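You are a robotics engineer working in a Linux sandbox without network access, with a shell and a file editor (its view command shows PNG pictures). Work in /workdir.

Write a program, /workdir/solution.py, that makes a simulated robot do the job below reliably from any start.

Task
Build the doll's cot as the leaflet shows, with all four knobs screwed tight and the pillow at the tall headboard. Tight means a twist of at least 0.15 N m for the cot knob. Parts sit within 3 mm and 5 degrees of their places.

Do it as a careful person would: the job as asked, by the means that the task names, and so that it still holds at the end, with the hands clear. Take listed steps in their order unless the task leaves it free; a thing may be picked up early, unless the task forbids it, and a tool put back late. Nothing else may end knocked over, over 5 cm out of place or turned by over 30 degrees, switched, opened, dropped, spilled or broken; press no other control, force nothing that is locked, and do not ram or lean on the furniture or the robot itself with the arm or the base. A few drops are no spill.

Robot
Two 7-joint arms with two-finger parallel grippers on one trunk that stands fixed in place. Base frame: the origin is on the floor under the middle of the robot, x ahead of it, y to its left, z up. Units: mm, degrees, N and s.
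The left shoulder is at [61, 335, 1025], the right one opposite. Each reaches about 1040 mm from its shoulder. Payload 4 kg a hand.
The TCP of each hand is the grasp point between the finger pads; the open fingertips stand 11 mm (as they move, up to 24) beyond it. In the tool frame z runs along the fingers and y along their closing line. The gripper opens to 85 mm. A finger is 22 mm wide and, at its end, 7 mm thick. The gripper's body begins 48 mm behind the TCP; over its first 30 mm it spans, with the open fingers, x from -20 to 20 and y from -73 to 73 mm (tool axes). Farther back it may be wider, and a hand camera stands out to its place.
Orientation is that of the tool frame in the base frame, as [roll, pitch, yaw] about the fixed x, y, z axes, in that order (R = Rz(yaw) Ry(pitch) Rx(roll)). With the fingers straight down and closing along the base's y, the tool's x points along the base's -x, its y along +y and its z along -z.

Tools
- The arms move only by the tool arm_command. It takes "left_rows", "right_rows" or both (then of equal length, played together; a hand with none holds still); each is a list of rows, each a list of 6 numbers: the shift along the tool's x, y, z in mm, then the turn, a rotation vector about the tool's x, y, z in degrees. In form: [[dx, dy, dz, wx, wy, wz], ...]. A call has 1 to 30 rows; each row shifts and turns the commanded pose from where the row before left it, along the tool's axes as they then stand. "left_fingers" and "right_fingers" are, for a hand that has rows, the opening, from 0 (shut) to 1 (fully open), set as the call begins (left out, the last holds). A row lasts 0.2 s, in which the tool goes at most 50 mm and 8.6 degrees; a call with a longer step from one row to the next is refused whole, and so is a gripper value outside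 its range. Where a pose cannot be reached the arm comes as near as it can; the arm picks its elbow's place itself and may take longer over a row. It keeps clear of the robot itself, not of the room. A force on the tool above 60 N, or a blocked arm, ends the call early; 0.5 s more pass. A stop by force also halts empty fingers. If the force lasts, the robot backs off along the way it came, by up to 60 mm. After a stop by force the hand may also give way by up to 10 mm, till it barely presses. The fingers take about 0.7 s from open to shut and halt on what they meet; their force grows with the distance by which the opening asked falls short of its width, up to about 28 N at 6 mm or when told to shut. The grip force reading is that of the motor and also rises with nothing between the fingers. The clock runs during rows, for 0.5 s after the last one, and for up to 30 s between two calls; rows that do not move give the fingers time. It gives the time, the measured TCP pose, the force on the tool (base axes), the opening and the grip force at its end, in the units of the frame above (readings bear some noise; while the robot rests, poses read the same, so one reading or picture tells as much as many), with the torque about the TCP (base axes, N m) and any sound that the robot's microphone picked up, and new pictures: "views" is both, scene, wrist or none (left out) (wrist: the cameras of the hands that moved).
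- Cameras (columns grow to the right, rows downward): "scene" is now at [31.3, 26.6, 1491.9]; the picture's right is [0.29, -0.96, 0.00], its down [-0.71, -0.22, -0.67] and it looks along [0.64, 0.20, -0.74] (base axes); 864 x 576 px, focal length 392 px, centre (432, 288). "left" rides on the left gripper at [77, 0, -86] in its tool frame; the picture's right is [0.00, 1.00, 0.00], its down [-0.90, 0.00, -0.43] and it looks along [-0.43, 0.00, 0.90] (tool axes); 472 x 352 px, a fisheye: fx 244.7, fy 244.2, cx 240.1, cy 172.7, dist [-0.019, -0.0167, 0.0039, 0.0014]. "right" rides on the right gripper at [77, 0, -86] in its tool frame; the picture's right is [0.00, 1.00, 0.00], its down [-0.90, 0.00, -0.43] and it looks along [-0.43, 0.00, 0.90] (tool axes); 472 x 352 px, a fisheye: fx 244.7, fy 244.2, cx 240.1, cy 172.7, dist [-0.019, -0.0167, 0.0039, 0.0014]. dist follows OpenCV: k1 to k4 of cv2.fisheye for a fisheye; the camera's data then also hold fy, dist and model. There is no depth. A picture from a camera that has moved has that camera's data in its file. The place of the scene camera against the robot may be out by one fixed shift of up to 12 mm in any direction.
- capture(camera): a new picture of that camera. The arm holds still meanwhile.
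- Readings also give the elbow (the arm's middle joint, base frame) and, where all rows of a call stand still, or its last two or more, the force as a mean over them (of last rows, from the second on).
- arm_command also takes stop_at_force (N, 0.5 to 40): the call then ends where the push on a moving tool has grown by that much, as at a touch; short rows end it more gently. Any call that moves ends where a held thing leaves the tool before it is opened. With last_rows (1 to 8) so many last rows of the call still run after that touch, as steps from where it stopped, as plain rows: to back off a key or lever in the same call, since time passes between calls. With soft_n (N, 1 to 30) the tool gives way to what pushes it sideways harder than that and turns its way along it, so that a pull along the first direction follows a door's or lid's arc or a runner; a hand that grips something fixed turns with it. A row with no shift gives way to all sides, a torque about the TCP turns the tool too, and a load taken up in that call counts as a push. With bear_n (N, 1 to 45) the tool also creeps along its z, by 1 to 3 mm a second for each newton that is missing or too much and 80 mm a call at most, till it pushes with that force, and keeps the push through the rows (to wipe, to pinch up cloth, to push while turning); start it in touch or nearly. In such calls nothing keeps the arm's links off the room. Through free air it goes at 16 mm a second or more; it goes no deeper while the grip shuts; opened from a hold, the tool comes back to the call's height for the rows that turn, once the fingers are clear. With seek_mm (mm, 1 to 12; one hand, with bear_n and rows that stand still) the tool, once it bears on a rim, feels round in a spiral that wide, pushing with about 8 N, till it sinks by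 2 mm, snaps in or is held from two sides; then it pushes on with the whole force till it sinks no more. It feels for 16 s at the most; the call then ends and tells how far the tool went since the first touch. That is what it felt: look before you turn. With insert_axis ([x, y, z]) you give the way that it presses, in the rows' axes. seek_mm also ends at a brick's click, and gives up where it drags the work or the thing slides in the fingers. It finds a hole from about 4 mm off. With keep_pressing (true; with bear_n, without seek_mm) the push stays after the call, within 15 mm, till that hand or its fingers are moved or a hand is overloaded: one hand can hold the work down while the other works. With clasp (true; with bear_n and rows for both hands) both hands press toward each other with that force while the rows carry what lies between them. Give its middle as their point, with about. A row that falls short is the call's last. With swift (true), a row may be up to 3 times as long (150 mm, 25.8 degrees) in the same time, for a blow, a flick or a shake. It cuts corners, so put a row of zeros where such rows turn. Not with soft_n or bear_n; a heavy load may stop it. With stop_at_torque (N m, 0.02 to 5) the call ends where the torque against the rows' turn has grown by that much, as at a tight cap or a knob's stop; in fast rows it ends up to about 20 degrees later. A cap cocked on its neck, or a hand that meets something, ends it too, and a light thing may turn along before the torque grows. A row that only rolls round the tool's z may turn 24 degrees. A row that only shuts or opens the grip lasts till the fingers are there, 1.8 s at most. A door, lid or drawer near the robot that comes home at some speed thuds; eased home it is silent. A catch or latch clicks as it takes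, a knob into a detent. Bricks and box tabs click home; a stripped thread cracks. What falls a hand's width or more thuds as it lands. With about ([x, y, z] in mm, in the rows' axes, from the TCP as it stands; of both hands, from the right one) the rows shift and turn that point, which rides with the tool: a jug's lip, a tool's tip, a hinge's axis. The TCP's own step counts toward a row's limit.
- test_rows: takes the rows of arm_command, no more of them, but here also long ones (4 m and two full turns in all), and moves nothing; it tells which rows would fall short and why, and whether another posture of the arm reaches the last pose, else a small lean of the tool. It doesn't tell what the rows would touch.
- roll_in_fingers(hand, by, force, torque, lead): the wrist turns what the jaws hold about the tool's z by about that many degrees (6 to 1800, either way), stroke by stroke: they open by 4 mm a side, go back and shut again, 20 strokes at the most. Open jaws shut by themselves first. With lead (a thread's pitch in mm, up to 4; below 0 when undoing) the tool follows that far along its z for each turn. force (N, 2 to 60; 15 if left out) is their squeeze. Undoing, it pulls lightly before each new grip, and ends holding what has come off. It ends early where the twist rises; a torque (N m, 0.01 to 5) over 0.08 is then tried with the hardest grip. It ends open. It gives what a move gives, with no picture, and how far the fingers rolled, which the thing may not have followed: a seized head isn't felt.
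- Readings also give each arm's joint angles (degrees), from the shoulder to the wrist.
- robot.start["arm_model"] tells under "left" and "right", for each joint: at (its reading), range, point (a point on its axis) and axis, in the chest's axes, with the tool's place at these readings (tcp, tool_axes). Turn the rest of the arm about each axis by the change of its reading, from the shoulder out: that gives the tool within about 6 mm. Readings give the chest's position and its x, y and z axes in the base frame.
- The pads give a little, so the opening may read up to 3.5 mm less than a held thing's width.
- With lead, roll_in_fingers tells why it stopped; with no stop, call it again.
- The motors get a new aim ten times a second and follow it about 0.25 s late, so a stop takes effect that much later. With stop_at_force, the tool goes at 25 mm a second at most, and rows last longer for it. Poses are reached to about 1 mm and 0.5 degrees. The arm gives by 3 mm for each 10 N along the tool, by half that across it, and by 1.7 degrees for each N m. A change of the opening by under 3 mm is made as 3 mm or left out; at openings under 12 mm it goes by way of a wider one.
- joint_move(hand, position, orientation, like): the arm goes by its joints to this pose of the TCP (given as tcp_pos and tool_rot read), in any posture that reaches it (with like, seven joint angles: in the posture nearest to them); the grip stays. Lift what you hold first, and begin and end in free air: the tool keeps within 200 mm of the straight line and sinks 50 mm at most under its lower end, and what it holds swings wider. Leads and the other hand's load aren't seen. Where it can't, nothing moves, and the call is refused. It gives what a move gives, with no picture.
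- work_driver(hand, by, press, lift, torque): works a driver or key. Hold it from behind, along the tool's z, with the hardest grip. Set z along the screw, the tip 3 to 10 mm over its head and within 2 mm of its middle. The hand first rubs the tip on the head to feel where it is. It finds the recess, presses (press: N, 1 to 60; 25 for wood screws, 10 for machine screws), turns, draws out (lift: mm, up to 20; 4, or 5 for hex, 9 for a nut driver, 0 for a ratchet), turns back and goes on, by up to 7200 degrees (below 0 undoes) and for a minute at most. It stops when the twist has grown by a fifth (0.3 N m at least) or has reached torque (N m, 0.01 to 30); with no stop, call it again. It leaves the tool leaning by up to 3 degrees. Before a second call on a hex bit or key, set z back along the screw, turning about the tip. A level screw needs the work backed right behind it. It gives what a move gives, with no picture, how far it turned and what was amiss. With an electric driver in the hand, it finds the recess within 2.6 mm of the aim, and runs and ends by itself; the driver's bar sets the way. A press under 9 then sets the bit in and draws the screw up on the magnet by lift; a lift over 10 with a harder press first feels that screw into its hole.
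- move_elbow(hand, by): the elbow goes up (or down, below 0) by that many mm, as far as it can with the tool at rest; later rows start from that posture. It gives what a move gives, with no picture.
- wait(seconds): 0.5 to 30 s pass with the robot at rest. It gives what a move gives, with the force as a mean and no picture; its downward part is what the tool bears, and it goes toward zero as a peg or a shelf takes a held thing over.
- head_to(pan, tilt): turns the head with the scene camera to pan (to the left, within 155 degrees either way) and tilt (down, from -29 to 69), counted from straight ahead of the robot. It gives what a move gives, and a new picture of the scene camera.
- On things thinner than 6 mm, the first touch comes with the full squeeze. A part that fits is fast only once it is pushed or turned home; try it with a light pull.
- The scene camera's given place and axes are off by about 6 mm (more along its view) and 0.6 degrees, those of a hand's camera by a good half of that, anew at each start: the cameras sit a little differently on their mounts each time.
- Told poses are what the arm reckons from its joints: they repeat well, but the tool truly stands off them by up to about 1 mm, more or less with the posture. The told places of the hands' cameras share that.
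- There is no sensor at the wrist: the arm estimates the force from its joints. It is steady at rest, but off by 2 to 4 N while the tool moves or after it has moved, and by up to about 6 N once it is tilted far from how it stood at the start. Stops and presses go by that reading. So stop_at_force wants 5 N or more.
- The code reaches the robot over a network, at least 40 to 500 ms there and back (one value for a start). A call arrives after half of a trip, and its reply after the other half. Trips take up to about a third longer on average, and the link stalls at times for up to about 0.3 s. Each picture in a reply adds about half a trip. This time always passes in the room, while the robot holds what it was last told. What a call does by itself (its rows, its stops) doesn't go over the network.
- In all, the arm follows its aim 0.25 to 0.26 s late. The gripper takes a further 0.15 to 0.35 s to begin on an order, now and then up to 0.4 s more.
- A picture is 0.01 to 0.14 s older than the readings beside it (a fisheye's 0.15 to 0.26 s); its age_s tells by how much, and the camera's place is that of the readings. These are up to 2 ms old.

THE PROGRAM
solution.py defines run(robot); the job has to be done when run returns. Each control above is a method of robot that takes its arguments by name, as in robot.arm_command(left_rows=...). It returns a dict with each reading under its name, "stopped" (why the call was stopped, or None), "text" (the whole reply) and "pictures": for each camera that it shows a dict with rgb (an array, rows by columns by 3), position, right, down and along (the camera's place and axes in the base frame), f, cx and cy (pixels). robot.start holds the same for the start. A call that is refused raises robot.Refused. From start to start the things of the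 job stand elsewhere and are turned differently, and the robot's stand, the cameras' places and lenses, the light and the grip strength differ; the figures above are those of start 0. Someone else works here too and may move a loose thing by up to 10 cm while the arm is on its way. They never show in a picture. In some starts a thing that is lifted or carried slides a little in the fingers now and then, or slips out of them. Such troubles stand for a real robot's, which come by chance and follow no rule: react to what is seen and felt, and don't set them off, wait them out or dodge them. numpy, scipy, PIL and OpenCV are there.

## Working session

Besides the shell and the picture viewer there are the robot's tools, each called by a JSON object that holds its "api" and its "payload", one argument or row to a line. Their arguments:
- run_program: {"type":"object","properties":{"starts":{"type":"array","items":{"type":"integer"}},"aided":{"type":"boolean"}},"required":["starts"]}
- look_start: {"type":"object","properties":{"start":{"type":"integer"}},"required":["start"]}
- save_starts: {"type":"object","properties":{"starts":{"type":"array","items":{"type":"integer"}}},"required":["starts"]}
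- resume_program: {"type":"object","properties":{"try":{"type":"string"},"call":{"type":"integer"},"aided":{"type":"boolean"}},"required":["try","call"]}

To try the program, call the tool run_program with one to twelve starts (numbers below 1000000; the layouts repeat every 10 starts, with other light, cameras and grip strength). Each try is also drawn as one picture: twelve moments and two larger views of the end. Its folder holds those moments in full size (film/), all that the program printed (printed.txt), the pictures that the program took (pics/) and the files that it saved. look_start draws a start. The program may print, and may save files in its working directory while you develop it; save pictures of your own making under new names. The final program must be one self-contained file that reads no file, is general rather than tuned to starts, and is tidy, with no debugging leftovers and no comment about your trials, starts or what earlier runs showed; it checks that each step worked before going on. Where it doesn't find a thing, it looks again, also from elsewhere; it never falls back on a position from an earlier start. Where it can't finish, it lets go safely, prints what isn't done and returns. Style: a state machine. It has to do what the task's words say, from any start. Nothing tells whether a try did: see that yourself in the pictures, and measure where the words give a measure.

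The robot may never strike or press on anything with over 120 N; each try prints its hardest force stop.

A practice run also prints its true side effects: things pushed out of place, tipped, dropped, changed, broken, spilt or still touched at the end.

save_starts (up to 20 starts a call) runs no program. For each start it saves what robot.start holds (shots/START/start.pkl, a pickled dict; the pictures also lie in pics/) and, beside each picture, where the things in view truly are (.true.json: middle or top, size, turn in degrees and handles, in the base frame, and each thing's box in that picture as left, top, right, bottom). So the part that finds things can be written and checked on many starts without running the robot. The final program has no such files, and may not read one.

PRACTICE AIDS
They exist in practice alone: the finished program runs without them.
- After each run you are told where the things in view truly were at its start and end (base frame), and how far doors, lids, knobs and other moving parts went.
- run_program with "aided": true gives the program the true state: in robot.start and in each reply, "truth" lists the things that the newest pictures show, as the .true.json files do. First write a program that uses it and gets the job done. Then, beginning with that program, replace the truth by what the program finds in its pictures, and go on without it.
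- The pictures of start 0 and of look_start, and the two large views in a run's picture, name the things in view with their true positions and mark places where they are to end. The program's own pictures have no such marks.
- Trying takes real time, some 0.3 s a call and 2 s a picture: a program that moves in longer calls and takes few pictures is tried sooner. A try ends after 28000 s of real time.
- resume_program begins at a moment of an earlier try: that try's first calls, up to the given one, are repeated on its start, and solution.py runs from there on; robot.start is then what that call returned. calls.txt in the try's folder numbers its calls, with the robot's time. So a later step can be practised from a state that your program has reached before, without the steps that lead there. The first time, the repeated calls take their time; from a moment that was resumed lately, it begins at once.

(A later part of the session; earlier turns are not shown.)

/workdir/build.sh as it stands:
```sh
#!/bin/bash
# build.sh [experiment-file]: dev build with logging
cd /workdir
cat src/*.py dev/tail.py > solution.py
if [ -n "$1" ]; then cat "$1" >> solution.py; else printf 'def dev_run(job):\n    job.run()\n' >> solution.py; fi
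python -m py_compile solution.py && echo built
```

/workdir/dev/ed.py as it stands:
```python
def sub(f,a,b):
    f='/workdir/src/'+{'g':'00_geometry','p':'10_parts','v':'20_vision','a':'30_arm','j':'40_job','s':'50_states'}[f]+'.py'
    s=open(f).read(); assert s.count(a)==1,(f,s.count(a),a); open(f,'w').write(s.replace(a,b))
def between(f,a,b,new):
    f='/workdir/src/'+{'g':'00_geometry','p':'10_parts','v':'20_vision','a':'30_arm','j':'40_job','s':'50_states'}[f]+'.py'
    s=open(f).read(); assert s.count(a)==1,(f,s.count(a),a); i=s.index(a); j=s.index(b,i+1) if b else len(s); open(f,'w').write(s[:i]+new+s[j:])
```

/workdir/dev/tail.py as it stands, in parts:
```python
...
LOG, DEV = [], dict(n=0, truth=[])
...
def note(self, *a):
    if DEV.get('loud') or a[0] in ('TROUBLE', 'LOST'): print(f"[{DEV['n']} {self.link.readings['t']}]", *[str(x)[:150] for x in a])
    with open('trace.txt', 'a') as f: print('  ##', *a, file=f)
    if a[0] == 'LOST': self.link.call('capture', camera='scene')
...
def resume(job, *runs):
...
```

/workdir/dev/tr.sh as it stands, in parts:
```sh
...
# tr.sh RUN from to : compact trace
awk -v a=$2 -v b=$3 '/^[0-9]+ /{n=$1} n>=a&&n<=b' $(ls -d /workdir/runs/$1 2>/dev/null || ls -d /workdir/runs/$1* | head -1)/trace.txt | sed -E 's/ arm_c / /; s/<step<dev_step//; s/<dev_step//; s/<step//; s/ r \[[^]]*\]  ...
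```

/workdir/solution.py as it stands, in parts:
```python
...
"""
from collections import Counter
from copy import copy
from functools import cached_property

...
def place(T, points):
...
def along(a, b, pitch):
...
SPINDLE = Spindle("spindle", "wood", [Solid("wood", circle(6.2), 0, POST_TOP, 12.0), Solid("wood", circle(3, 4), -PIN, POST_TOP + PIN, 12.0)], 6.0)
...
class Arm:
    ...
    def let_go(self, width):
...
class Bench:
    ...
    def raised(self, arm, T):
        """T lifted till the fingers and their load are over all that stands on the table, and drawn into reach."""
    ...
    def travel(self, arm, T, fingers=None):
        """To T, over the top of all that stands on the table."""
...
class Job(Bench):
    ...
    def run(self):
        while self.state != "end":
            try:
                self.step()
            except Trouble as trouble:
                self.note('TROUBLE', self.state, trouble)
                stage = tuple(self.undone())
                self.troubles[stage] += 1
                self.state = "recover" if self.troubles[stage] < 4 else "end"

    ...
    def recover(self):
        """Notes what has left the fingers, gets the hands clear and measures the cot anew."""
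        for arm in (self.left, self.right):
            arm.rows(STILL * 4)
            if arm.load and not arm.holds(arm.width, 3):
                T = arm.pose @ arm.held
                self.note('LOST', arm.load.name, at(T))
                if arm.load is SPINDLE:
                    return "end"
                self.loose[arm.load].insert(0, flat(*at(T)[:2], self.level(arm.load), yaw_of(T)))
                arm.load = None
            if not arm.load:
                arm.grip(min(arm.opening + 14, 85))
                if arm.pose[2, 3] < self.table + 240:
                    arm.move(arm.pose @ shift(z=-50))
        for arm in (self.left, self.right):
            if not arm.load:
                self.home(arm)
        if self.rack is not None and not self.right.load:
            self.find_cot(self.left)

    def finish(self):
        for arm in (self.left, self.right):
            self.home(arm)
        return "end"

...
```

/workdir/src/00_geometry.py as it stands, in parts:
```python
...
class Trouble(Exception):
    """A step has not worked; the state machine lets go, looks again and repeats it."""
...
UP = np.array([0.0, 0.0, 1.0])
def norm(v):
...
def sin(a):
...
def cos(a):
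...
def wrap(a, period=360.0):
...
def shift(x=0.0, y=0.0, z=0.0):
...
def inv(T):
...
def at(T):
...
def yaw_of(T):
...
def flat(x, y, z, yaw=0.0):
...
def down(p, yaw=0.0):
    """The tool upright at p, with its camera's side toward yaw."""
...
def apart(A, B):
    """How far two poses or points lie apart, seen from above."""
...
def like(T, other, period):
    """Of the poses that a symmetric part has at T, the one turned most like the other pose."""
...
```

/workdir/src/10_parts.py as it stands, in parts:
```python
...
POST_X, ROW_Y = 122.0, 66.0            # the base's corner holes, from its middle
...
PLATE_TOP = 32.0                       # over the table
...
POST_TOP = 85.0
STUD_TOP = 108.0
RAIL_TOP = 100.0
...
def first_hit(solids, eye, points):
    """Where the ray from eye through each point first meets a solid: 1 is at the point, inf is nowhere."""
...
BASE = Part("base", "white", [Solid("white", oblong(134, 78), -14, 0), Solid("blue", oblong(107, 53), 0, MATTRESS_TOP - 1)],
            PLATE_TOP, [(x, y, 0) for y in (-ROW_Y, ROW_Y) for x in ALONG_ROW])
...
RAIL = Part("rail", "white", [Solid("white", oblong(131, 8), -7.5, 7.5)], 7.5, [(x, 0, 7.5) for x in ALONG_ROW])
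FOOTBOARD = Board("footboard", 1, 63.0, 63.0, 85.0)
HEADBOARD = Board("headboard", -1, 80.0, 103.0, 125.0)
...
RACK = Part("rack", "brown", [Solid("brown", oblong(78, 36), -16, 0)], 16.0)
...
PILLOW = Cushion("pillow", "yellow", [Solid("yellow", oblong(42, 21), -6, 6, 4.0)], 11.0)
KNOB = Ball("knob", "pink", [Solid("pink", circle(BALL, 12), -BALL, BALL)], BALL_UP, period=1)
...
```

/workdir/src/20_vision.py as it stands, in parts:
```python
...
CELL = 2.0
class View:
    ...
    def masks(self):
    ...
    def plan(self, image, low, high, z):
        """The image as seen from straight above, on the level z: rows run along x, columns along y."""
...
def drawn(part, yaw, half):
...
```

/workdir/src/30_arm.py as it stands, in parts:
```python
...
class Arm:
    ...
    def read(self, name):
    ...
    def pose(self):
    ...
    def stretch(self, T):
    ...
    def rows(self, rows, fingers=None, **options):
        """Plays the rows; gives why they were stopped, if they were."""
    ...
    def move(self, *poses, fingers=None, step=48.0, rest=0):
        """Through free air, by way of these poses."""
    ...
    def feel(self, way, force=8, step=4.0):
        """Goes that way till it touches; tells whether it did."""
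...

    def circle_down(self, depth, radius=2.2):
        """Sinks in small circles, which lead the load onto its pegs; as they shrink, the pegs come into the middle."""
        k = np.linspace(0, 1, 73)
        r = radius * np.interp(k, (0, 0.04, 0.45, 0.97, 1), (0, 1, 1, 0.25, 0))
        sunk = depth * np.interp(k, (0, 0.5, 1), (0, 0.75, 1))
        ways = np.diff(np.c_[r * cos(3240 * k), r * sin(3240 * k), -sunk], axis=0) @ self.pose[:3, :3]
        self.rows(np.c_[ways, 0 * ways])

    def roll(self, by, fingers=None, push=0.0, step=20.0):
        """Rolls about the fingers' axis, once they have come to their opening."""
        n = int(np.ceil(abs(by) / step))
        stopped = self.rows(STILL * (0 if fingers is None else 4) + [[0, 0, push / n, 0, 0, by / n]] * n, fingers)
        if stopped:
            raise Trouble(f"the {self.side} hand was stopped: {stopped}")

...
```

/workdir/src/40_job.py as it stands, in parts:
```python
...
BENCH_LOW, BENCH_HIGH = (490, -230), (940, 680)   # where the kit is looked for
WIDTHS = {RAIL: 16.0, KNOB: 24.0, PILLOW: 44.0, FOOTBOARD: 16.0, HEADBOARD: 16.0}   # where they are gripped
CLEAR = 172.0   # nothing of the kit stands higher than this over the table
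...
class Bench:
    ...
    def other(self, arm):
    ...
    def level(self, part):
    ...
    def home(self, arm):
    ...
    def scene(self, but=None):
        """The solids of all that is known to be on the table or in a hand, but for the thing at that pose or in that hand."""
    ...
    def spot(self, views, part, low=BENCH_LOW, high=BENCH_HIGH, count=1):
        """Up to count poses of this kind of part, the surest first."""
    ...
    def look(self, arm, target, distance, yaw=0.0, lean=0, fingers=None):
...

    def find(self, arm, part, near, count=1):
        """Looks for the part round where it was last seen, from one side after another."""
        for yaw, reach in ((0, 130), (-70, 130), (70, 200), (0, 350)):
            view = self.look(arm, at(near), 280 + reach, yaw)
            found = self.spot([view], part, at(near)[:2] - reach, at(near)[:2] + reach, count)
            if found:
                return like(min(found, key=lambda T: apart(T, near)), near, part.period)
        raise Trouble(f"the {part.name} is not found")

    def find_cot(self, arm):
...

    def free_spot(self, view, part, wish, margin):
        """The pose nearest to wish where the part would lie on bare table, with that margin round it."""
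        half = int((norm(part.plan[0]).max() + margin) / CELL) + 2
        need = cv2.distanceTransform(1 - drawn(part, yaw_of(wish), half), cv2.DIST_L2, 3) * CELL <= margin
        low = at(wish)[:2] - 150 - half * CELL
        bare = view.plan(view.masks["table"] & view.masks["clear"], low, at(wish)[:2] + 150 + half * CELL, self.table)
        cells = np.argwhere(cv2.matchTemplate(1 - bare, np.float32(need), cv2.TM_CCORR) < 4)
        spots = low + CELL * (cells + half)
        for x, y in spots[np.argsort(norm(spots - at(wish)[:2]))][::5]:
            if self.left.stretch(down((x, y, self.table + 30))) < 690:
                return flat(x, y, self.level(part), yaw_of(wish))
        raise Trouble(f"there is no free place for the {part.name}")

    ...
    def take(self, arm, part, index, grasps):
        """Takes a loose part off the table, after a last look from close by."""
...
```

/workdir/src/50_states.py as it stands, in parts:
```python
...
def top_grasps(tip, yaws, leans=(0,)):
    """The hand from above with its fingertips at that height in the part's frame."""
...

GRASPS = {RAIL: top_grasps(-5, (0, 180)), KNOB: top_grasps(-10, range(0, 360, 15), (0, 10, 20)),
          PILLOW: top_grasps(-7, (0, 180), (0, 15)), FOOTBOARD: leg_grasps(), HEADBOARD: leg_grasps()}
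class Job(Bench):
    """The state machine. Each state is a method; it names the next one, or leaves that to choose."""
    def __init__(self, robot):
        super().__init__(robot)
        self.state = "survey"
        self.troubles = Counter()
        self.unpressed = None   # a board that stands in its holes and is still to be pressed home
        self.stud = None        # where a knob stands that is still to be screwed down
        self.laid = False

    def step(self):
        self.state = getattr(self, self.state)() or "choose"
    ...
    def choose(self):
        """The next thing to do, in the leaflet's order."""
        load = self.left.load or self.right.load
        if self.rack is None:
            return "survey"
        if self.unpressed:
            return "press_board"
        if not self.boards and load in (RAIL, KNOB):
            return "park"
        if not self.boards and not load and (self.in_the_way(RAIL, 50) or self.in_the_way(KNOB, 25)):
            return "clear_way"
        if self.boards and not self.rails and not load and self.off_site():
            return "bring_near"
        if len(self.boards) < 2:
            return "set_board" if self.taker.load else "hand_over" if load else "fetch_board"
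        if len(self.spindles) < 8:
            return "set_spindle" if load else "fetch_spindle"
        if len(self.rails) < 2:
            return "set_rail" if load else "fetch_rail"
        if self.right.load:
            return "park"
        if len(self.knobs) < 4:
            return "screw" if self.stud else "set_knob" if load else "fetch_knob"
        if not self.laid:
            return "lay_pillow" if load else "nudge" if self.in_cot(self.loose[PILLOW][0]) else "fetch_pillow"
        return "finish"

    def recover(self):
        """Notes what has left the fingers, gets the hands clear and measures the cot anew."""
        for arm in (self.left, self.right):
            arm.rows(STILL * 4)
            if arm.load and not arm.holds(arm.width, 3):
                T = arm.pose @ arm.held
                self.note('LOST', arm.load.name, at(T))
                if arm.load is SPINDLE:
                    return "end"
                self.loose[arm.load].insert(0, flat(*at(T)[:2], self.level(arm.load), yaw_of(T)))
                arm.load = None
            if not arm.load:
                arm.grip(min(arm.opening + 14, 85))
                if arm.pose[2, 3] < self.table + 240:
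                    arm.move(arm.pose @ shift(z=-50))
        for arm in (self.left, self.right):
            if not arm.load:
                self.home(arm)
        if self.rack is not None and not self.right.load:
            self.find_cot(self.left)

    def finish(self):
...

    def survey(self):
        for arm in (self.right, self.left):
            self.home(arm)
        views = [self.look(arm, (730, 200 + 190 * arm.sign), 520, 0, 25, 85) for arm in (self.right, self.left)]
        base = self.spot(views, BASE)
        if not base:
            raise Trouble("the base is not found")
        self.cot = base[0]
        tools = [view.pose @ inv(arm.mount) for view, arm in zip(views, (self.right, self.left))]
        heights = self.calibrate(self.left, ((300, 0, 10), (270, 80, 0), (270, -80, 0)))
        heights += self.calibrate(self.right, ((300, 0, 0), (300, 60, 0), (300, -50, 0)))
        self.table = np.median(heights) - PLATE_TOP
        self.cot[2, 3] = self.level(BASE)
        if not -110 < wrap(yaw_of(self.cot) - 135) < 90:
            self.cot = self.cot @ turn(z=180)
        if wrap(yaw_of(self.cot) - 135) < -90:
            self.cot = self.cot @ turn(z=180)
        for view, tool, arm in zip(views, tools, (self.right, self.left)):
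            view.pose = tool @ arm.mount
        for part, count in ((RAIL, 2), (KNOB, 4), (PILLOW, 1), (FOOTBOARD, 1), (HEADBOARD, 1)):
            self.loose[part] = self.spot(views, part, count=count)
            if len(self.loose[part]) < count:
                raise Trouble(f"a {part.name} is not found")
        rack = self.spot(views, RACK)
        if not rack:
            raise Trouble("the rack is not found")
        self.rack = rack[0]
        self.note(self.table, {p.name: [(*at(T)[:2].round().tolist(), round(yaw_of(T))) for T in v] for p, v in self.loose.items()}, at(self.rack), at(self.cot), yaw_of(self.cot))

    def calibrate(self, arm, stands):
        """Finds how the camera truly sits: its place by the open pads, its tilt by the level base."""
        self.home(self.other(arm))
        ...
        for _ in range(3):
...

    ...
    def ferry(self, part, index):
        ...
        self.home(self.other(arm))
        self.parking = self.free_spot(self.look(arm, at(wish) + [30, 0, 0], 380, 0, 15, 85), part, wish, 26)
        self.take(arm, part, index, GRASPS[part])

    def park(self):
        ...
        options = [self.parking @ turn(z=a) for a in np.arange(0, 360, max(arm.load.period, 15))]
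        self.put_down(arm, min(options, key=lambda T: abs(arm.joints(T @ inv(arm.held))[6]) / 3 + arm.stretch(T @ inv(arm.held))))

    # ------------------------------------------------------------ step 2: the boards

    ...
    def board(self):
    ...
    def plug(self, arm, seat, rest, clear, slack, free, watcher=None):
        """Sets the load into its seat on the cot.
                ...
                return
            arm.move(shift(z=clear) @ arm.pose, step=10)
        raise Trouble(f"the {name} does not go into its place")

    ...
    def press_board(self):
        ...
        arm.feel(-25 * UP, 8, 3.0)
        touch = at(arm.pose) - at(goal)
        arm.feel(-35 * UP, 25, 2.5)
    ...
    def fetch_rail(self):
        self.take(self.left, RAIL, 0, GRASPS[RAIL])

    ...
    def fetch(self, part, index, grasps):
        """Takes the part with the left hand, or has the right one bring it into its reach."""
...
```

```bash
cd /workdir/dev; cat > /tmp/ed1.py <<'EOF'
exec(open('ed.py').read())
between('s',"            arm.circle_down(*self.dither)","            if arm.pose[2, 3] - goal[2, 3] < slack:","""            if arm.load is RAIL:
                self.coax(arm, goal[2, 3])
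            else:
                arm.feel((goal[2, 3] - 8 - arm.pose[2, 3]) * UP, 8, 1.5)
            self.note('high', (at(arm.pose) - at(goal)).round(1), arm.read('force'))
            if arm.pose[2, 3] - goal[2, 3] < -3:
                raise Trouble(f"the {name} has met nothing")
""")
EOF
python /tmp/ed1.py
cat > e5.py <<'EOF'
def ring(arm, r, n, turns, sink=0.0, **o):
    k = np.linspace(0, 1, n + 1)
    rr = r * np.interp(k, (0, 0.04, 0.96, 1), (0, 1, 1, 0))
    ways = np.diff(np.c_[rr * cos(360*turns * k), rr * sin(360*turns * k), -sink*k], axis=0) @ arm.pose[:3, :3]
    return arm.rows(np.c_[ways, 0 * ways], **o)
def S1(self, arm, z):
    H=lambda: round(arm.pose[2,3]-z,1); log=[]
    arm.circle_down(4.5); log.append(H())
    for r,f in ((1.5,5),(2.2,5),(1.5,9)):
        ring(arm,r,30,5,bear_n=f); log.append((H(),arm.read('force')[2]))
        if H()<1.5: break
    self.note('S1',*log)
def S2(self, arm, z):
    H=lambda: round(arm.pose[2,3]-z,1); log=[]
    arm.circle_down(4.5); log.append(H())
    for f in (8,10,13,16):
        arm.feel((z-8-arm.pose[2,3])*UP,f,1.5); log.append(H())
        if H()<1.5: break
        ring(arm,1.8,24,4,sink=2.5); log.append((H(),arm.read('force')[2]))
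    self.note('S2',*log)
def dev_run(job):
    global SEARCH
    DEV['loud']=1
    resume(job,*[f'024_start{s}' for s in (22,26)])
    arm=job.left
    seat = flat(0, ROW_Y, RAIL_TOP - RAIL.height, yaw_of(arm.held))
    for miss in [(0,0),(0.8,0),(0,0.8),(-0.8,0),(0,-0.8),(-1.2,-1.2)]:
      for S in (S1,S2):
        Job.coax=S
        SEARCH=(miss,); print('---',miss)
        try:
            job.plug(arm, seat, shift(7, 0, STUD_TOP - POST_TOP) @ seat, STUD_TOP - POST_TOP + 2, 1.5, (0, 1, 5))
            arm.move(shift(z=35)@arm.pose,step=4)
        except Trouble as t: print(t)
EOF
cd ..; ./build.sh dev/e5.py
```

```text
built
```

{"api": "resume_program", "payload": {
  "try": "024_start26",
  "call": 451,
  "aided": true
}}

```text
start 26: the program ran to its end; ended at 1507 s after 218 calls; force stops 0; side effects: cot rail is still touched; picture: runs/033_start26/film.png
truly, at the start (base frame, mm): cot base middle [779.0, 288.0, 764.0], turned 2.0 degrees; cot headboard middle [736.0, 548.0, 748.0], turned 168.0 degrees; cot footboard middle [809.0, -13.0, 748.0], turned -162.0 degrees; cot spindle middle [580.0, 565.0, 798.0], turned -90.0 degrees; cot spindle middle [580.0, 525.0, 798.0], turned -90.0 degrees; cot spindle middle [580.0, 485.0, 798.0], turned -90.0 degrees; cot spindle middle [580.0, 445.0, 798.0], turned -90.0 degrees; cot spindle middle [620.0, 565.0, 798.0], turned -90.0 degrees; cot spindle middle [620.0, 525.0, 798.0], turned -90.0 degrees; cot spindle middle [620.0, 485.0, 798.0], turned -90.0 degrees; cot spindle middle [620.0, 445.0, 798.0], turned -90.0 degrees; cot rail middle [533.0, 266.0, 747.0], turned -91.0 degrees; cot rail middle [599.0, 286.0, 747.0], turned -82.0 degrees; cot pillow middle [644.0,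 -87.0, 751.0], turned -179.0 degrees; cot knob middle [616.0, 0.0, 754.0], turned -24.0 degrees; cot knob middle [542.0, 33.0, 754.0], turned -62.0 degrees
truly, at the end (base frame, mm): cot base middle [620.0, 266.0, 764.0], turned -88.0 degrees; cot headboard middle [624.0, 144.0, 828.0], turned -88.0 degrees; cot footboard middle [616.0, 388.0, 820.0], turned 92.0 degrees; cot spindle middle [552.0, 336.0, 814.0], turned -74.0 degrees; cot spindle middle [555.0, 240.0, 814.0], turned -89.0 degrees; cot spindle middle [684.0, 339.0, 814.0], turned -88.0 degrees; cot spindle middle [687.0, 243.0, 814.0], turned -88.0 degrees; cot spindle middle [554.0, 288.0, 814.0], turned -88.0 degrees; cot spindle middle [557.0, 192.0, 814.0], turned -88.0 degrees; cot spindle middle [685.0, 291.0, 814.0], turned -88.0 degrees; cot spindle middle [688.0, 195.0, 814.0], turned -56.0 degrees; cot rail middle [554.0, 261.0, 897.0], turned 92.0 degrees; cot rail middle [685.0, 268.0, 864.0], turned 92.0 degrees; cot pillow middle [644.0, -87.0, 751.0], turned -179.0 degrees; cot knob middle [616.0, 0.0, 754.0], turned -24.0 degrees; cot knob middle [613.0, 87.0, 754.0], turned -71.0 degrees
4(5.6), 1.9) -0.1
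[526 1060.6] high [ 0.4 -0.  -0.1] [1.8, 0.8, 2.6]
--- (0, 0.8)
[531 1070.3] rail slid -0.7
[532 1071.3] rail in hand [ 0.06  0.02  0.   -0.    0.    0.06] 0.81
[544 1117.2] S1 22.7 (np.float64(22.7), 5.0) (np.float64(22.7), 5.4) (np.float64(22.6), 9.2)
[544 1117.2] high [ 0.2 -1.3 22.6] [0.1, -1.8, 9.2]
the rail does not go into its place
--- (0, 0.8)
[549 1126.3] rail slid -0.0
[550 1127.3] rail in hand [-0.19 -0.03  0.   -0.   -0.   -0.03] 0.79
[562 1176.4] S2 22.8 22.8 (np.float64(22.8), 2.0) 22.7 (np.float64(22.7), 4.1) 22.7 (np.float64(22.5), 4.8) 22.7 (np.float64(22.5), 5.2)
[562 1176.4] high [ 0.2 -0.6 22.5] [0.2, -1.5, 5.2]
the rail does not go into its place
--- (-0.8, 0)
[567 1184.9] rail slid -0.3
[568 1185.9] rail in hand [ 0.18  0.1  -0.    0.   -0.    0.05] 0.76
[576 1226.2] S1 24.2 (np.float64(24.5), 6.5) (np.float64(24.4), 5.3) (np.float64(24.4), 9.2)
[576 1226.2] high [ 0.8 -0.5 24.4] [-0.1, -0.2, 9.2]
the rail does not go into its place
--- (-0.8, 0)
[581 1234.5] rail slid 1.2
[582 1235.5] rail in hand [-0.1  -0.04 -0.    0.   -0.   -0.07] 0.79
[594 1286.8] S2 21.3 15.7 (np.float64(13.3), -1.8) 9.2 (np.float64(9.2), 6.2) 9.2 (np.float64(9.1), 6.5) 9.1 (np.float64(9.1), 6.7)
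[594 1286.8] high [ 0.4 -0.8  9.1] [1.3, 0.9, 6.7]
the rail does not go into its place
--- (0, -0.8)
[600 1296.4] rail slid 0.0
[601 1297.4] rail in hand [ 0.01  0.01  0.   -0.   -0.    0.02] 0.77
[612 1341.3] S1 21.8 (np.float64(11.5), 4.9) (np.float64(11.5), 5.3) (np.float64(11.3), 9.1)
[612 1341.3] high [ 0.9 -0.2 11.3] [0.4, -0.5, 9.1]
the rail does not go into its place
--- (0, -0.8)
[617 1349.6] rail slid -0.3
[618 1350.6] rail in hand [-0.19 -0.03  0.    0.    0.   -0.03] 0.81
[630 1386.9] S2 21.3 15.7 (np.float64(13.0), -0.2) 0.7
[630 1386.9] high [0.1 0.4 0.7] [1.5, 0.1, 0.6]
--- (-1.2, -1.2)
[635 1396.5] rail slid -0.0
[636 1397.5] rail in hand [ 0.04  0.01 -0.    0.    0.    0.01] 0.79
[648 1442.7] S1 21.2 (np.float64(15.7), 5.9) (np.float64(15.7), 4.7) (np.float64(15.7), 10.2)
[648 1442.7] high [ 0.7  0.1 15.7] [-0.1, 0.6, 10.2]
the rail does not go into its place
--- (-1.2, -1.2)
[654 1452.3] rail slid 0.1
[655 1453.3] rail in hand [ 0.19 -0.04 -0.   -0.   -0.    0.01] 0.79
[668 1505.0] S2 22.3 18.8 (np.float64(18.8), 5.2) 18.8 (np.float64(17.5), 3.7) 13.8 (np.float64(11.0), -0.4) 9.8 (np.float64(9.7), 5.2)
[668 1505.0] high [ 0.5 -0.6  9.7] [0.8, 0.3, 5.2]
the rail does not go into its place
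END ['rails (1)', 'knobs (4)', 'pillow (1)']
```

```bash
cd /workdir; grep -v "slid\|in hand" runs/033_start26/printed.txt | sed 's/np.float64//g' | head -40
```

```text
restored state of call 451
024_start26 451 set_rail 0.36
--- (0, 0)
[466 893.6] S1 21.7 ((0.6), 5.3)
[466 893.6] high [0.8 0.5 0.6] [-0.5, 1.0, 5.3]
--- (0, 0)
[485 942.0] S2 20.5 15.5 ((12.7), -0.8) 0.3
[485 942.0] high [0.2 0.  0.3] [0.5, 0.7, 1.1]
--- (0.8, 0)
[504 999.1] S1 21.7 ((9.0), 5.7) ((9.0), 4.8) ((8.8), 9.6)
[504 999.1] high [ 1.6 -0.4  8.8] [1.7, 0.8, 9.6]
the rail does not go into its place
--- (0.8, 0)
[526 1060.6] S2 21.7 8.2 ((7.9), 3.6) 7.9 ((7.8), 5.2) 7.8 ((5.6), 1.9) -0.1
[526 1060.6] high [ 0.4 -0.  -0.1] [1.8, 0.8, 2.6]
--- (0, 0.8)
[544 1117.2] S1 22.7 ((22.7), 5.0) ((22.7), 5.4) ((22.6), 9.2)
[544 1117.2] high [ 0.2 -1.3 22.6] [0.1, -1.8, 9.2]
the rail does not go into its place
--- (0, 0.8)
[562 1176.4] S2 22.8 22.8 ((22.8), 2.0) 22.7 ((22.7), 4.1) 22.7 ((22.5), 4.8) 22.7 ((22.5), 5.2)
[562 1176.4] high [ 0.2 -0.6 22.5] [0.2, -1.5, 5.2]
the rail does not go into its place
--- (-0.8, 0)
[576 1226.2] S1 24.2 ((24.5), 6.5) ((24.4), 5.3) ((24.4), 9.2)
[576 1226.2] high [ 0.8 -0.5 24.4] [-0.1, -0.2, 9.2]
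the rail does not go into its place
--- (-0.8, 0)
[594 1286.8] S2 21.3 15.7 ((13.3), -1.8) 9.2 ((9.2), 6.2) 9.2 ((9.1), 6.5) 9.1 ((9.1), 6.7)
[594 1286.8] high [ 0.4 -0.8  9.1] [1.3, 0.9, 6.7]
the rail does not go into its place
--- (0, -0.8)
[612 1341.3] S1 21.8 ((11.5), 4.9) ((11.5), 5.3) ((11.3), 9.1)
[612 1341.3] high [ 0.9 -0.2 11.3] [0.4, -0.5, 9.1]
the rail does not go into its place
--- (0, -0.8)
[630 1386.9] S2 21.3 15.7 ((13.0), -0.2) 0.7
[630 1386.9] high [0.1 0.4 0.7] [1.5, 0.1, 0.6]
--- (-1.2, -1.2)
[648 1442.7] S1 21.2 ((15.7), 5.9) ((15.7), 4.7) ((15.7), 10.2)
```

View /workdir/runs/033_start26/film.png

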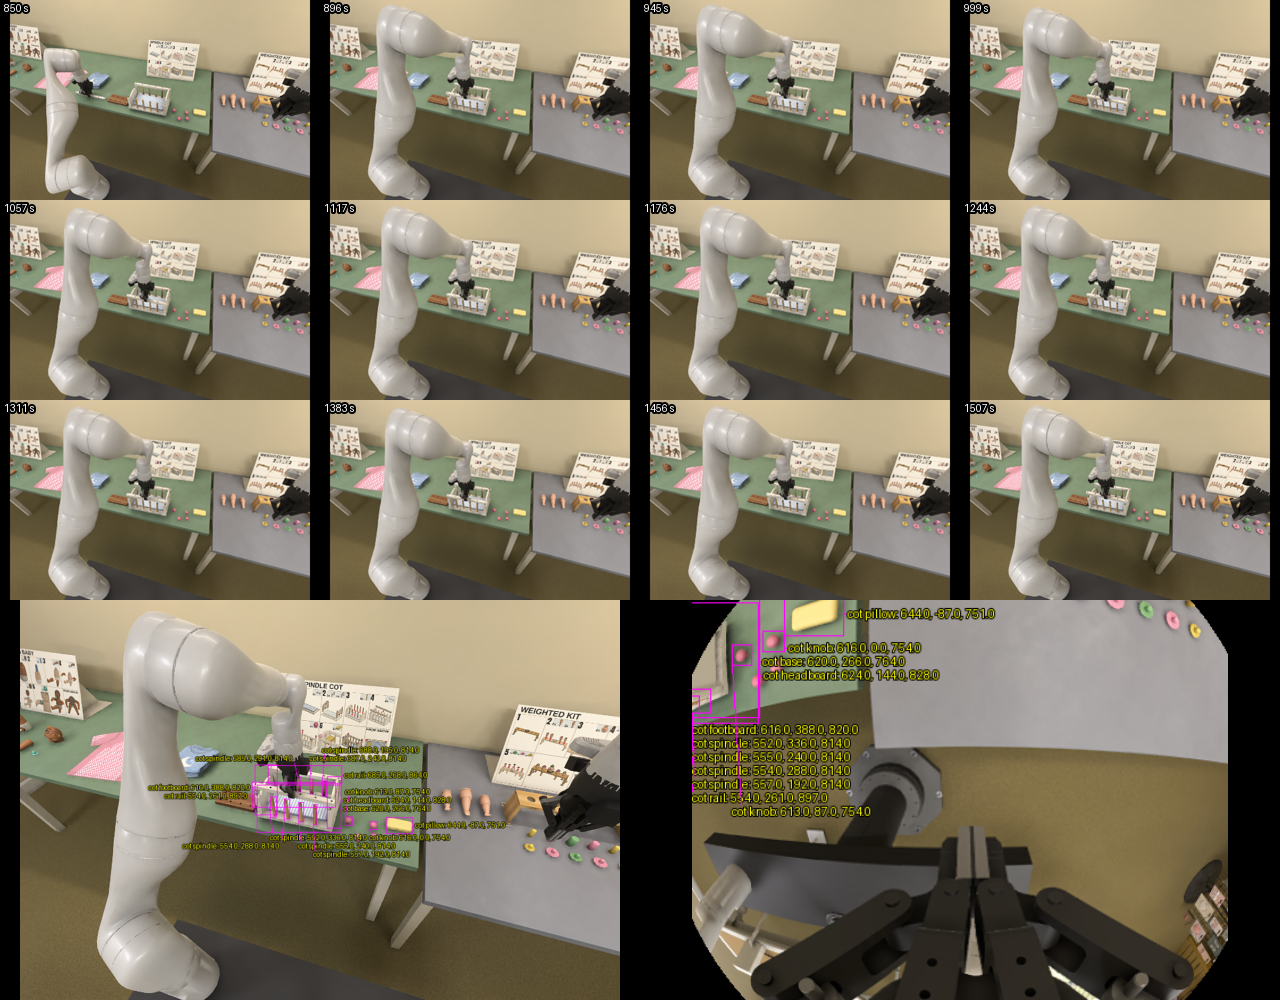

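```bash
cd /workdir/dev; cat > e5.py <<'EOF'
def ring(arm, r, n, turns, sink=0.0, yaw=0.0, **o):
    k = np.linspace(0, 1, n + 1)
    rr = r * np.interp(k, (0, 0.04, 0.3, 0.97, 1), (0, 1, 1, 0.4, 0))
    ways = np.diff(np.c_[rr * cos(360*turns * k), rr * sin(360*turns * k), -sink*np.minimum(1,4*k)], axis=0) @ arm.pose[:3, :3]
    y=np.diff(yaw*rr/r*sin(360*turns*k*1.4))
    return arm.rows(np.c_[ways, 0 * ways[:,:2], y], **o)
def star(arm, r, sink):
    pts=[(0,0,0),(0,0,-sink)]
    for a in (0,90,45,135,0,90):
        for s in (1,1,-1,-1): pts.append((s*r*cos(a),s*r*sin(a),-sink))
    pts.append((0,0,-sink))
    ways=np.diff(np.array(pts,float),axis=0) @ arm.pose[:3,:3]
    return arm.rows(np.c_[ways,0*ways])
def make(name, shake):
  def S(self, arm, z):
    H=lambda: float(round(arm.pose[2,3]-z,1)); log=[]
    for f in (8,8,10,12,14):
        arm.feel((z-8-arm.pose[2,3])*UP,f,1.5); log.append(H())
        if H()<1.5 or f==14: break
        shake(arm); log.append((H(),arm.read('force')[2]))
    self.note(name,*log)
  return S
def dev_run(job):
    global SEARCH
    DEV['loud']=1
    resume(job,*[f'024_start{s}' for s in (22,26)])
    arm=job.left
    seat = flat(0, ROW_Y, RAIL_TOP - RAIL.height, yaw_of(arm.held))
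    for miss in [(0,0),(0,0.8),(-0.8,0),(1.5,0),(0,-1.5),(-1.2,-1.2)]:
      for S in (make('ring',lambda a: ring(a,4.5,30,4,2.0,0.6)), make('star',lambda a: star(a,4.0,2.0))):
        Job.coax=S
        SEARCH=(miss,); print('---',miss)
        try:
            job.plug(arm, seat, shift(7, 0, STUD_TOP - POST_TOP) @ seat, STUD_TOP - POST_TOP + 3, 1.5, (0, 1, 5))
            arm.move(shift(z=35)@arm.pose,step=4)
        except Trouble as t: pass
EOF
cd ..; sed -i "s/    if DEV.get('loud') or a\[0\] in/    if (DEV.get('loud') and not ({'slid','in hand'} \& {x for x in a if isinstance(x,str)})) or a[0] in/" dev/tail.py; ./build.sh dev/e5.py
```

```text
built
```

{"api": "resume_program", "payload": {
  "try": "024_start26",
  "call": 451,
  "aided": true
}}

```text
start 26: the program ran to its end; ended at 1391 s after 218 calls; force stops 0; side effects: cot rail is still touched; picture: runs/034_start26/film.png
truly, at the start (base frame, mm): cot base middle [779.0, 288.0, 764.0], turned 2.0 degrees; cot headboard middle [736.0, 548.0, 748.0], turned 168.0 degrees; cot footboard middle [809.0, -13.0, 748.0], turned -162.0 degrees; cot spindle middle [580.0, 565.0, 798.0], turned -90.0 degrees; cot spindle middle [580.0, 525.0, 798.0], turned -90.0 degrees; cot spindle middle [580.0, 485.0, 798.0], turned -90.0 degrees; cot spindle middle [580.0, 445.0, 798.0], turned -90.0 degrees; cot spindle middle [620.0, 565.0, 798.0], turned -90.0 degrees; cot spindle middle [620.0, 525.0, 798.0], turned -90.0 degrees; cot spindle middle [620.0, 485.0, 798.0], turned -90.0 degrees; cot spindle middle [620.0, 445.0, 798.0], turned -90.0 degrees; cot rail middle [533.0, 266.0, 747.0], turned -91.0 degrees; cot rail middle [599.0, 286.0, 747.0], turned -82.0 degrees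; cot pillow middle [644.0, -87.0, 751.0], turned -179.0 degrees; cot knob middle [616.0, 0.0, 754.0], turned -24.0 degrees; cot knob middle [542.0, 33.0, 754.0], turned -62.0 degrees
truly, at the end (base frame, mm): cot base middle [618.0, 265.0, 764.0], turned -89.0 degrees; cot headboard middle [620.0, 143.0, 828.0], turned -88.0 degrees; cot footboard middle [615.0, 387.0, 820.0], turned 92.0 degrees; cot spindle middle [550.0, 336.0, 814.0], turned -74.0 degrees; cot spindle middle [553.0, 240.0, 814.0], turned -88.0 degrees; cot spindle middle [682.0, 338.0, 814.0], turned -86.0 degrees; cot spindle middle [684.0, 242.0, 814.0], turned -87.0 degrees; cot spindle middle [551.0, 287.0, 814.0], turned -88.0 degrees; cot spindle middle [554.0, 192.0, 814.0], turned -88.0 degrees; cot spindle middle [683.0, 290.0, 814.0], turned -86.0 degrees; cot spindle middle [686.0, 194.0, 814.0], turned -54.0 degrees; cot rail middle [551.0, 261.0, 899.0], turned 92.0 degrees; cot rail middle [683.0, 266.0, 864.0], turned 91.0 degrees; cot pillow middle [644.0, -87.0, 751.0], turned -179.0 degrees; cot knob middle [616.0, 0.0, 754.0], turned -24.0 degrees; cot knob middle [613.0, 87.0, 754.0], turned -71.0 degrees
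restored state of call 451
024_start26 451 set_rail 0.36
--- (0, 0)
[465 883.4] ring 8.4 (6.5, -0.7) 0.6
[465 883.4] high [0.2 0.8 0.6] [1.2, 2.0, 0.9]
--- (0, 0)
[480 914.5] star 15.3 (13.2, -1.0) 0.2
[480 914.5] high [ 0.5 -0.   0.2] [1.9, 0.8, 0.4]
--- (0, 0.8)
[499 970.0] ring 19.8 (17.4, -0.6) 8.0 (7.4, 3.9) 7.4 (7.3, 3.6) 7.4 (7.3, 3.4) 7.4
[499 970.0] high [1.  0.7 7.4] [1.6, 0.2, -0.4]
--- (0, 0.8)
[521 1025.2] star 18.8 (16.3, -1.7) 7.7 (5.5, -0.4) 5.1 (5.1, 2.2) 4.9 (3.4, -0.7) -0.1
[521 1025.2] high [ 0.8  0.1 -0.1] [1.0, -0.6, -0.3]
--- (-0.8, 0)
[542 1083.2] ring 22.9 (20.5, -1.0) 15.5 (12.7, -1.9) 8.9 (8.4, 3.8) 6.2 (6.1, 3.3) 5.8
[542 1083.2] high [ 1.3 -0.4  5.8] [-0.4, 0.0, 0.3]
--- (-0.8, 0)
[561 1133.5] star 23.4 (21.4, 0.5) 19.5 (17.5, 0.9) 11.7 (11.6, 3.7) 11.7 (11.5, 4.3) 11.6
[561 1133.5] high [ 0.1 -0.  11.6] [0.7, 0.4, 0.5]
--- (1.5, 0)
[582 1190.8] ring 19.2 (16.9, -0.7) 8.2 (7.1, 2.0) 7.1 (7.0, 3.7) 6.6 (4.9, 0.2) -0.0
[582 1190.8] high [ 0.7  0.3 -0. ] [0.7, -0.9, 0.4]
--- (1.5, 0)
[597 1222.1] star 7.9 (5.8, 2.4) -0.1
[597 1222.1] high [ 0.5  0.5 -0.1] [1.3, 0.7, 1.0]
--- (0, -1.5)
[612 1254.5] ring 15.3 (13.2, -0.7) 0.3
[612 1254.5] high [0.3 0.3 0.3] [0.7, -1.1, 1.1]
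--- (0, -1.5)
[627 1285.5] star 15.2 (12.5, 0.0) 0.4
[627 1285.5] high [-0.   0.7  0.4] [1.1, 0.8, 0.7]
--- (-1.2, -1.2)
[646 1334.1] ring 23.1 (20.6, -0.8) 15.3 (12.8, 0.1) 8.9 (6.4, -0.7) 0.5
[646 1334.1] high [0.6 0.5 0.5] [1.3, 0.9, 1.1]
--- (-1.2, -1.2)
[668 1389.7] star 23.0 (21.1, -1.1) 15.6 (12.9, 0.0) 9.1 (9.0, 3.4) 9.1 (9.2, 3.0) 9.1
[668 1389.7] high [0.3 0.5 9.1] [0.8, 0.2, 0.4]
END ['rails (1)', 'knobs (4)', 'pillow (1)']
```

```bash
cd /workdir; grep -H -n "left the tool\|LOST\|has left" runs/*/trace.txt | sed -E 's/ j \[[^]]*\]//; s/<step<dev_step//' | cut -c1-330; for r in 024_start22 024_start3 024_start1; do echo $r; grep -n "## ==" runs/$r/trace.txt | grep -v choose | head -12 | awk '{printf "%s ", $4}'; echo; done
```

```text
runs/012_start1/trace.txt:107:34 89.5 l arm_c move<take<park_rails  p [574.7, 246.7, 797.1] r [-179.7, 0.0, -90.7] F [1.6, -0.1, 2.1] M [-0.08, 0.27, -0.03] op 0.0 17.9 stopped in row 2 (left hand): the held thing left the tool; the commanded pose is now the measured one 
runs/024_start22/trace.txt:105:33 84.5 l arm_c move<travel<put_down<park  p [619.8, 250.7, 938.7] r [180.0, 0.3, -90.3] F [0.5, -1.6, 0.4] M [0.17, 0.11, 0.07] op 0.0 24.5 stopped in row 4 (left hand): the held thing left the tool; the commanded pose is now the measured one {'heard': 'thud'}
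runs/024_start22/trace.txt:106:  ## TROUBLE park the left hand was stopped: stopped in row 4 (left hand): the held thing left the tool; the commanded pose is now the measured one
runs/024_start22/trace.txt:109:  ## LOST rail [619.87 250.45 920.29]
runs/024_start3/trace.txt:132:55 121.8 l arm_c move<travel<put_down<park  p [544.1, 228.6, 937.5] r [-179.8, 0.0, -82.2] F [0.4, 0.0, -0.2] M [0.0, -0.08, -0.12] op 0.0 18.7 stopped in row 4 (left hand): the held thing left the tool; the commanded pose is now the measured one {'heard': 'thud'}
runs/024_start3/trace.txt:133:  ## TROUBLE park the left hand was stopped: stopped in row 4 (left hand): the held thing left the tool; the commanded pose is now the measured one
runs/024_start3/trace.txt:136:  ## LOST rail [544.22 228.59 919.32]
024_start22
survey clear_way park recover clear_way recover clear_way park clear_way park fetch_board hand_over 
024_start3
survey clear_way park clear_way park recover clear_way park clear_way park fetch_board hand_over 
024_start1
survey clear_way park clear_way park fetch_board hand_over set_board press_board bring_near press_board fetch_board 
```

```bash
cd /workdir; mkdir -p old/ctx6; cp src/* old/ctx6/; cd dev; cat > /tmp/ed2.py <<'EOF'
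exec(open('ed.py').read())
between('a',"    def circle_down(self","    def roll(self",'''    def shake(self):
        """Bears lightly on the load and takes it round in shrinking circles, which leads it onto its pegs."""
        k = np.linspace(0, 1, 31)
        r = np.interp(k, (0, 0.04, 0.3, 0.97, 1), (0, 4.5, 4.5, 1.8, 0))
        self.rows(np.diff([r * cos(1440 * k), r * sin(1440 * k), np.minimum(2, 8 * k), 0 * k, 0 * k, 0.13 * r * sin(2000 * k)]).T)

''')
between('s',"            if arm.load is RAIL:\n                self.coax","            arm.move(shift(z=clear) @ arm.pose, step=10)","""            for force in (8, 9, 10, 12, 14) if arm.load is RAIL else (8,):
                if force > 8:
                    arm.shake()
                arm.feel((goal[2, 3] - 8 - arm.pose[2, 3]) * UP, force, 1.5)
                high = arm.pose[2, 3] - goal[2, 3]
                self.note('high', (at(arm.pose) - at(goal)).round(1), arm.read('force'))
                if high < -3:
                    raise Trouble(f"the {name} has met nothing")
                if high < slack:
                    return
""")
between('s',"        touch = at(arm.pose) - at(goal)","        self.unpressed = None\n\n    def bring","""        for force in (22, 38):
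            arm.feel(-40 * UP, force, 2.5)
            high = arm.pose[2, 3] - goal[2, 3]
            self.note('press', force, at(arm.pose) - at(goal), arm.read('force'))
            if high < 1.5:
                break
        arm.move(shift(z=40) @ goal)
        if abs(high) > 3 or high > 1.5:
            raise Trouble(f"the {board.name} is not home")
""")
sub('s',"if abs(high) > 3 or high > 1.5:","if not -4 < high < 1.5:")
# survey
between('s',"    def survey(self):","    def calibrate(self",'''    def survey(self):
        self.cot = self.seek([], BASE, 1)[0]
        heights = self.calibrate(self.right, ((300, 0, 0), (300, 60, 0), (300, -50, 0)))
        heights += self.calibrate(self.left, ((300, 0, 10), (270, 80, 0), (270, -80, 0)))
        self.table = np.median(heights) - PLATE_TOP
        self.cot = flat(*at(self.cot)[:2], self.level(BASE), 45 + wrap(yaw_of(self.cot) - 45, 180) % 180)
        views = []
        for part, count in ((RAIL, 2), (KNOB, 4), (PILLOW, 1), (FOOTBOARD, 1), (HEADBOARD, 1)):
            self.loose[part] = self.seek(views, part, count)
        self.rack = self.seek(views, RACK, 1)[0]
        self.note(self.table, {p.name: [(*at(T)[:2].round().tolist(), round(yaw_of(T))) for T in v] for p, v in self.loose.items()}, at(self.rack), at(self.cot), yaw_of(self.cot))

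''')
sub('s',"45 + wrap(yaw_of(self.cot) - 45, 180) % 180","135 + wrap(yaw_of(self.cot) - 135, 180)")
sub('j','''    def find(self, arm, part, near, count=1):
        """Looks for the part round where it was last seen, from one side after another."""
        for yaw, reach in ((0, 130), (-70, 130), (70, 200), (0, 350)):
            view = self.look(arm, at(near), 280 + reach, yaw)
            found = self.spot([view], part, at(near)[:2] - reach, at(near)[:2] + reach, count)
            if found:
                return like(min(found, key=lambda T: apart(T, near)), near, part.period)
''','''    def seek(self, views, part, count):
        """Poses of so many parts of this kind in the views, to which it adds others till they are found."""
        while len(views) < 2 or len(poses := self.spot(views, part, count=count)) < count:
            if len(views) == len(OVERVIEWS):
                raise Trouble(f"a {part.name} is not found")
            x, y, distance, yaw = OVERVIEWS[len(views)]
            arm = self.left if y > 200 else self.right
            self.home(self.other(arm))
            views.append(self.look(arm, (x, y), distance, yaw, 25, 85))
        return poses

    def find(self, arm, part, near):
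        """Looks for the part round where it was last seen, from one side after another."""
        known = self.scene(but=near)
        for yaw, reach in ((0, 130), (-70, 130), (70, 200), (0, 350)):
            view = self.look(arm, at(near), 280 + reach, yaw)
            for T in self.spot([view], part, at(near)[:2] - reach, at(near)[:2] + reach, 4):
                if first_hit(known, view.eye, at(T)[None])[0] > 1:
                    return like(T, near, part.period)
''')
sub('j',"WIDTHS = {","""OVERVIEWS = ((730, 390, 520, 0), (730, 10, 520, 0),   # points of the table, and from how far and what side it is seen
             (720, 130, 400, -35), (680, -80, 400, 35), (720, 290, 400, 35), (720, 540, 400, -35))
WIDTHS = {""")
# parking
sub('s',"""        self.laid = False

    def step""","""        self.parking = None     # where the load is to be put down, if it is only carried to another place
        self.laid = False

    def step""")
sub('s',"""        if not self.boards and load in (RAIL, KNOB):
            return "park"
""","""        if load and self.parking is not None:
            return "park"
""")
sub('s',"""        if self.right.load:
            return "park"
""","")
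sub('s',"""+ arm.stretch(T @ inv(arm.held))))
""","""+ arm.stretch(T @ inv(arm.held))))
        self.parking = None
""")
sub('s',"""        if self.rack is not None and not self.right.load:
            self.find_cot(self.left)
""","""        if not self.left.load and not self.right.load:
            self.parking = None
            if self.rack is not None:
                self.find_cot(self.left)
""")
sub('s',"GRASPS = {RAIL: top_grasps(-5, (0, 180)), KNOB","""RAIL_GRASPS = [(cost + abs(x) / 3, shift(x) @ G) for cost, G in top_grasps(-5, (0, 180), (0, 20, -20)) for x in (0, -45, 45)]
GRASPS = {RAIL: RAIL_GRASPS, KNOB""")
sub('s',"        self.take(self.left, RAIL, 0, GRASPS[RAIL])","        self.fetch(RAIL, 0, top_grasps(-5, (0, 180)))")
sub('j','''        half = int((norm(part.plan[0]).max() + margin) / CELL) + 2
        need = cv2.distanceTransform(1 - drawn(part, yaw_of(wish), half), cv2.DIST_L2, 3) * CELL <= margin
        low = at(wish)[:2] - 150 - half * CELL
        bare = view.plan(view.masks["table"] & view.masks["clear"], low, at(wish)[:2] + 150 + half * CELL, self.table)
        cells = np.argwhere(cv2.matchTemplate(1 - bare, np.float32(need), cv2.TM_CCORR) < 4)
        spots = low + CELL * (cells + half)
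        for x, y in spots[np.argsort(norm(spots - at(wish)[:2]))][::5]:
            if self.left.stretch(down((x, y, self.table + 30))) < 690:
                return flat(x, y, self.level(part), yaw_of(wish))
''','''        half = int((norm(part.plan[0]).max() + 26) / CELL) + 2
        gap = cv2.distanceTransform(1 - drawn(part, yaw_of(wish), half), cv2.DIST_L2, 3) * CELL
        low = at(wish)[:2] - 150 - half * CELL
        bare = view.plan(view.masks["table"] & view.masks["clear"], low, at(wish)[:2] + 150 + half * CELL, self.table)
        for margin in (26, 18):
            spots = low + CELL * (half + np.argwhere(cv2.matchTemplate(1 - bare, np.float32(gap <= margin), cv2.TM_CCORR) < 4))
            for x, y in spots[np.argsort(norm(spots - at(wish)[:2]))][::5]:
                if self.left.stretch(down((x, y, self.table + 30))) < 690:
                    return flat(x, y, self.level(part), yaw_of(wish))
''')
sub('j','''    def free_spot(self, view, part, wish, margin):
        """The pose nearest to wish where the part would lie on bare table, with that margin round it."""''','''    def free_spot(self, view, part, wish):
        """The pose nearest to wish where the part would lie on bare table, with room for the fingers round it."""''')
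sub('s',"part, wish, 26)","part, wish)")
EOF
python /tmp/ed2.py; cd ..; grep -n "yaw_of(self.cot) - 135" src/50_states.py; ./build.sh; git -C /workdir status 2>/dev/null | head -1
```

```text
131:        self.cot = flat(*at(self.cot)[:2], self.level(BASE), 135 + wrap(yaw_of(self.cot) - 135, 180))
built
```

```bash
cd /workdir/dev; cat > /tmp/ed3.py <<'EOF'
exec(open('ed.py').read())
sub('g',"from collections import Counter\n","from collections import Counter\nfrom contextlib import suppress\n")
sub('s','''self.state = "recover" if self.troubles[stage] < 4 else "end"''','''self.state = "recover" if self.troubles[stage] < 5 else "give_up"''')
sub('s','''                if arm.load is SPINDLE:
                    return "end"
''','''                if arm.load is SPINDLE:
                    arm.load = None
                    return "give_up"
''')
sub('s','''    def finish(self):
''','''    def give_up(self):
        """Sets down what is held as far from the other things as it can, and gets the hands clear."""
        for arm in (self.right, self.left):
            with suppress(Trouble):
                if arm.load:
                    points = np.vstack([solid.edges[:, 0] for solid in self.scene(but=arm)])
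                    spots = along((590, -60, self.table), (590, 640 if arm is self.left else 100, self.table), 20)
                    spot = max(spots, key=lambda p: norm((points - p)[:, :2]).min())
                    way = spot - place(arm.pose, at(arm.held))
                    self.travel(arm, self.raised(arm, shift(*way) @ arm.pose))
                    arm.feel(-220 * UP, 7)
            with suppress(Trouble):
                arm.let_go(arm.opening + 20)
                arm.move(arm.pose @ shift(z=-50))
            with suppress(Trouble):
                self.home(arm)
        return "end"

    def finish(self):
''')
EOF
python /tmp/ed3.py; cd ..; ./build.sh; cp solution.py old/ctx6/solution_a.py
```

```text
built
```

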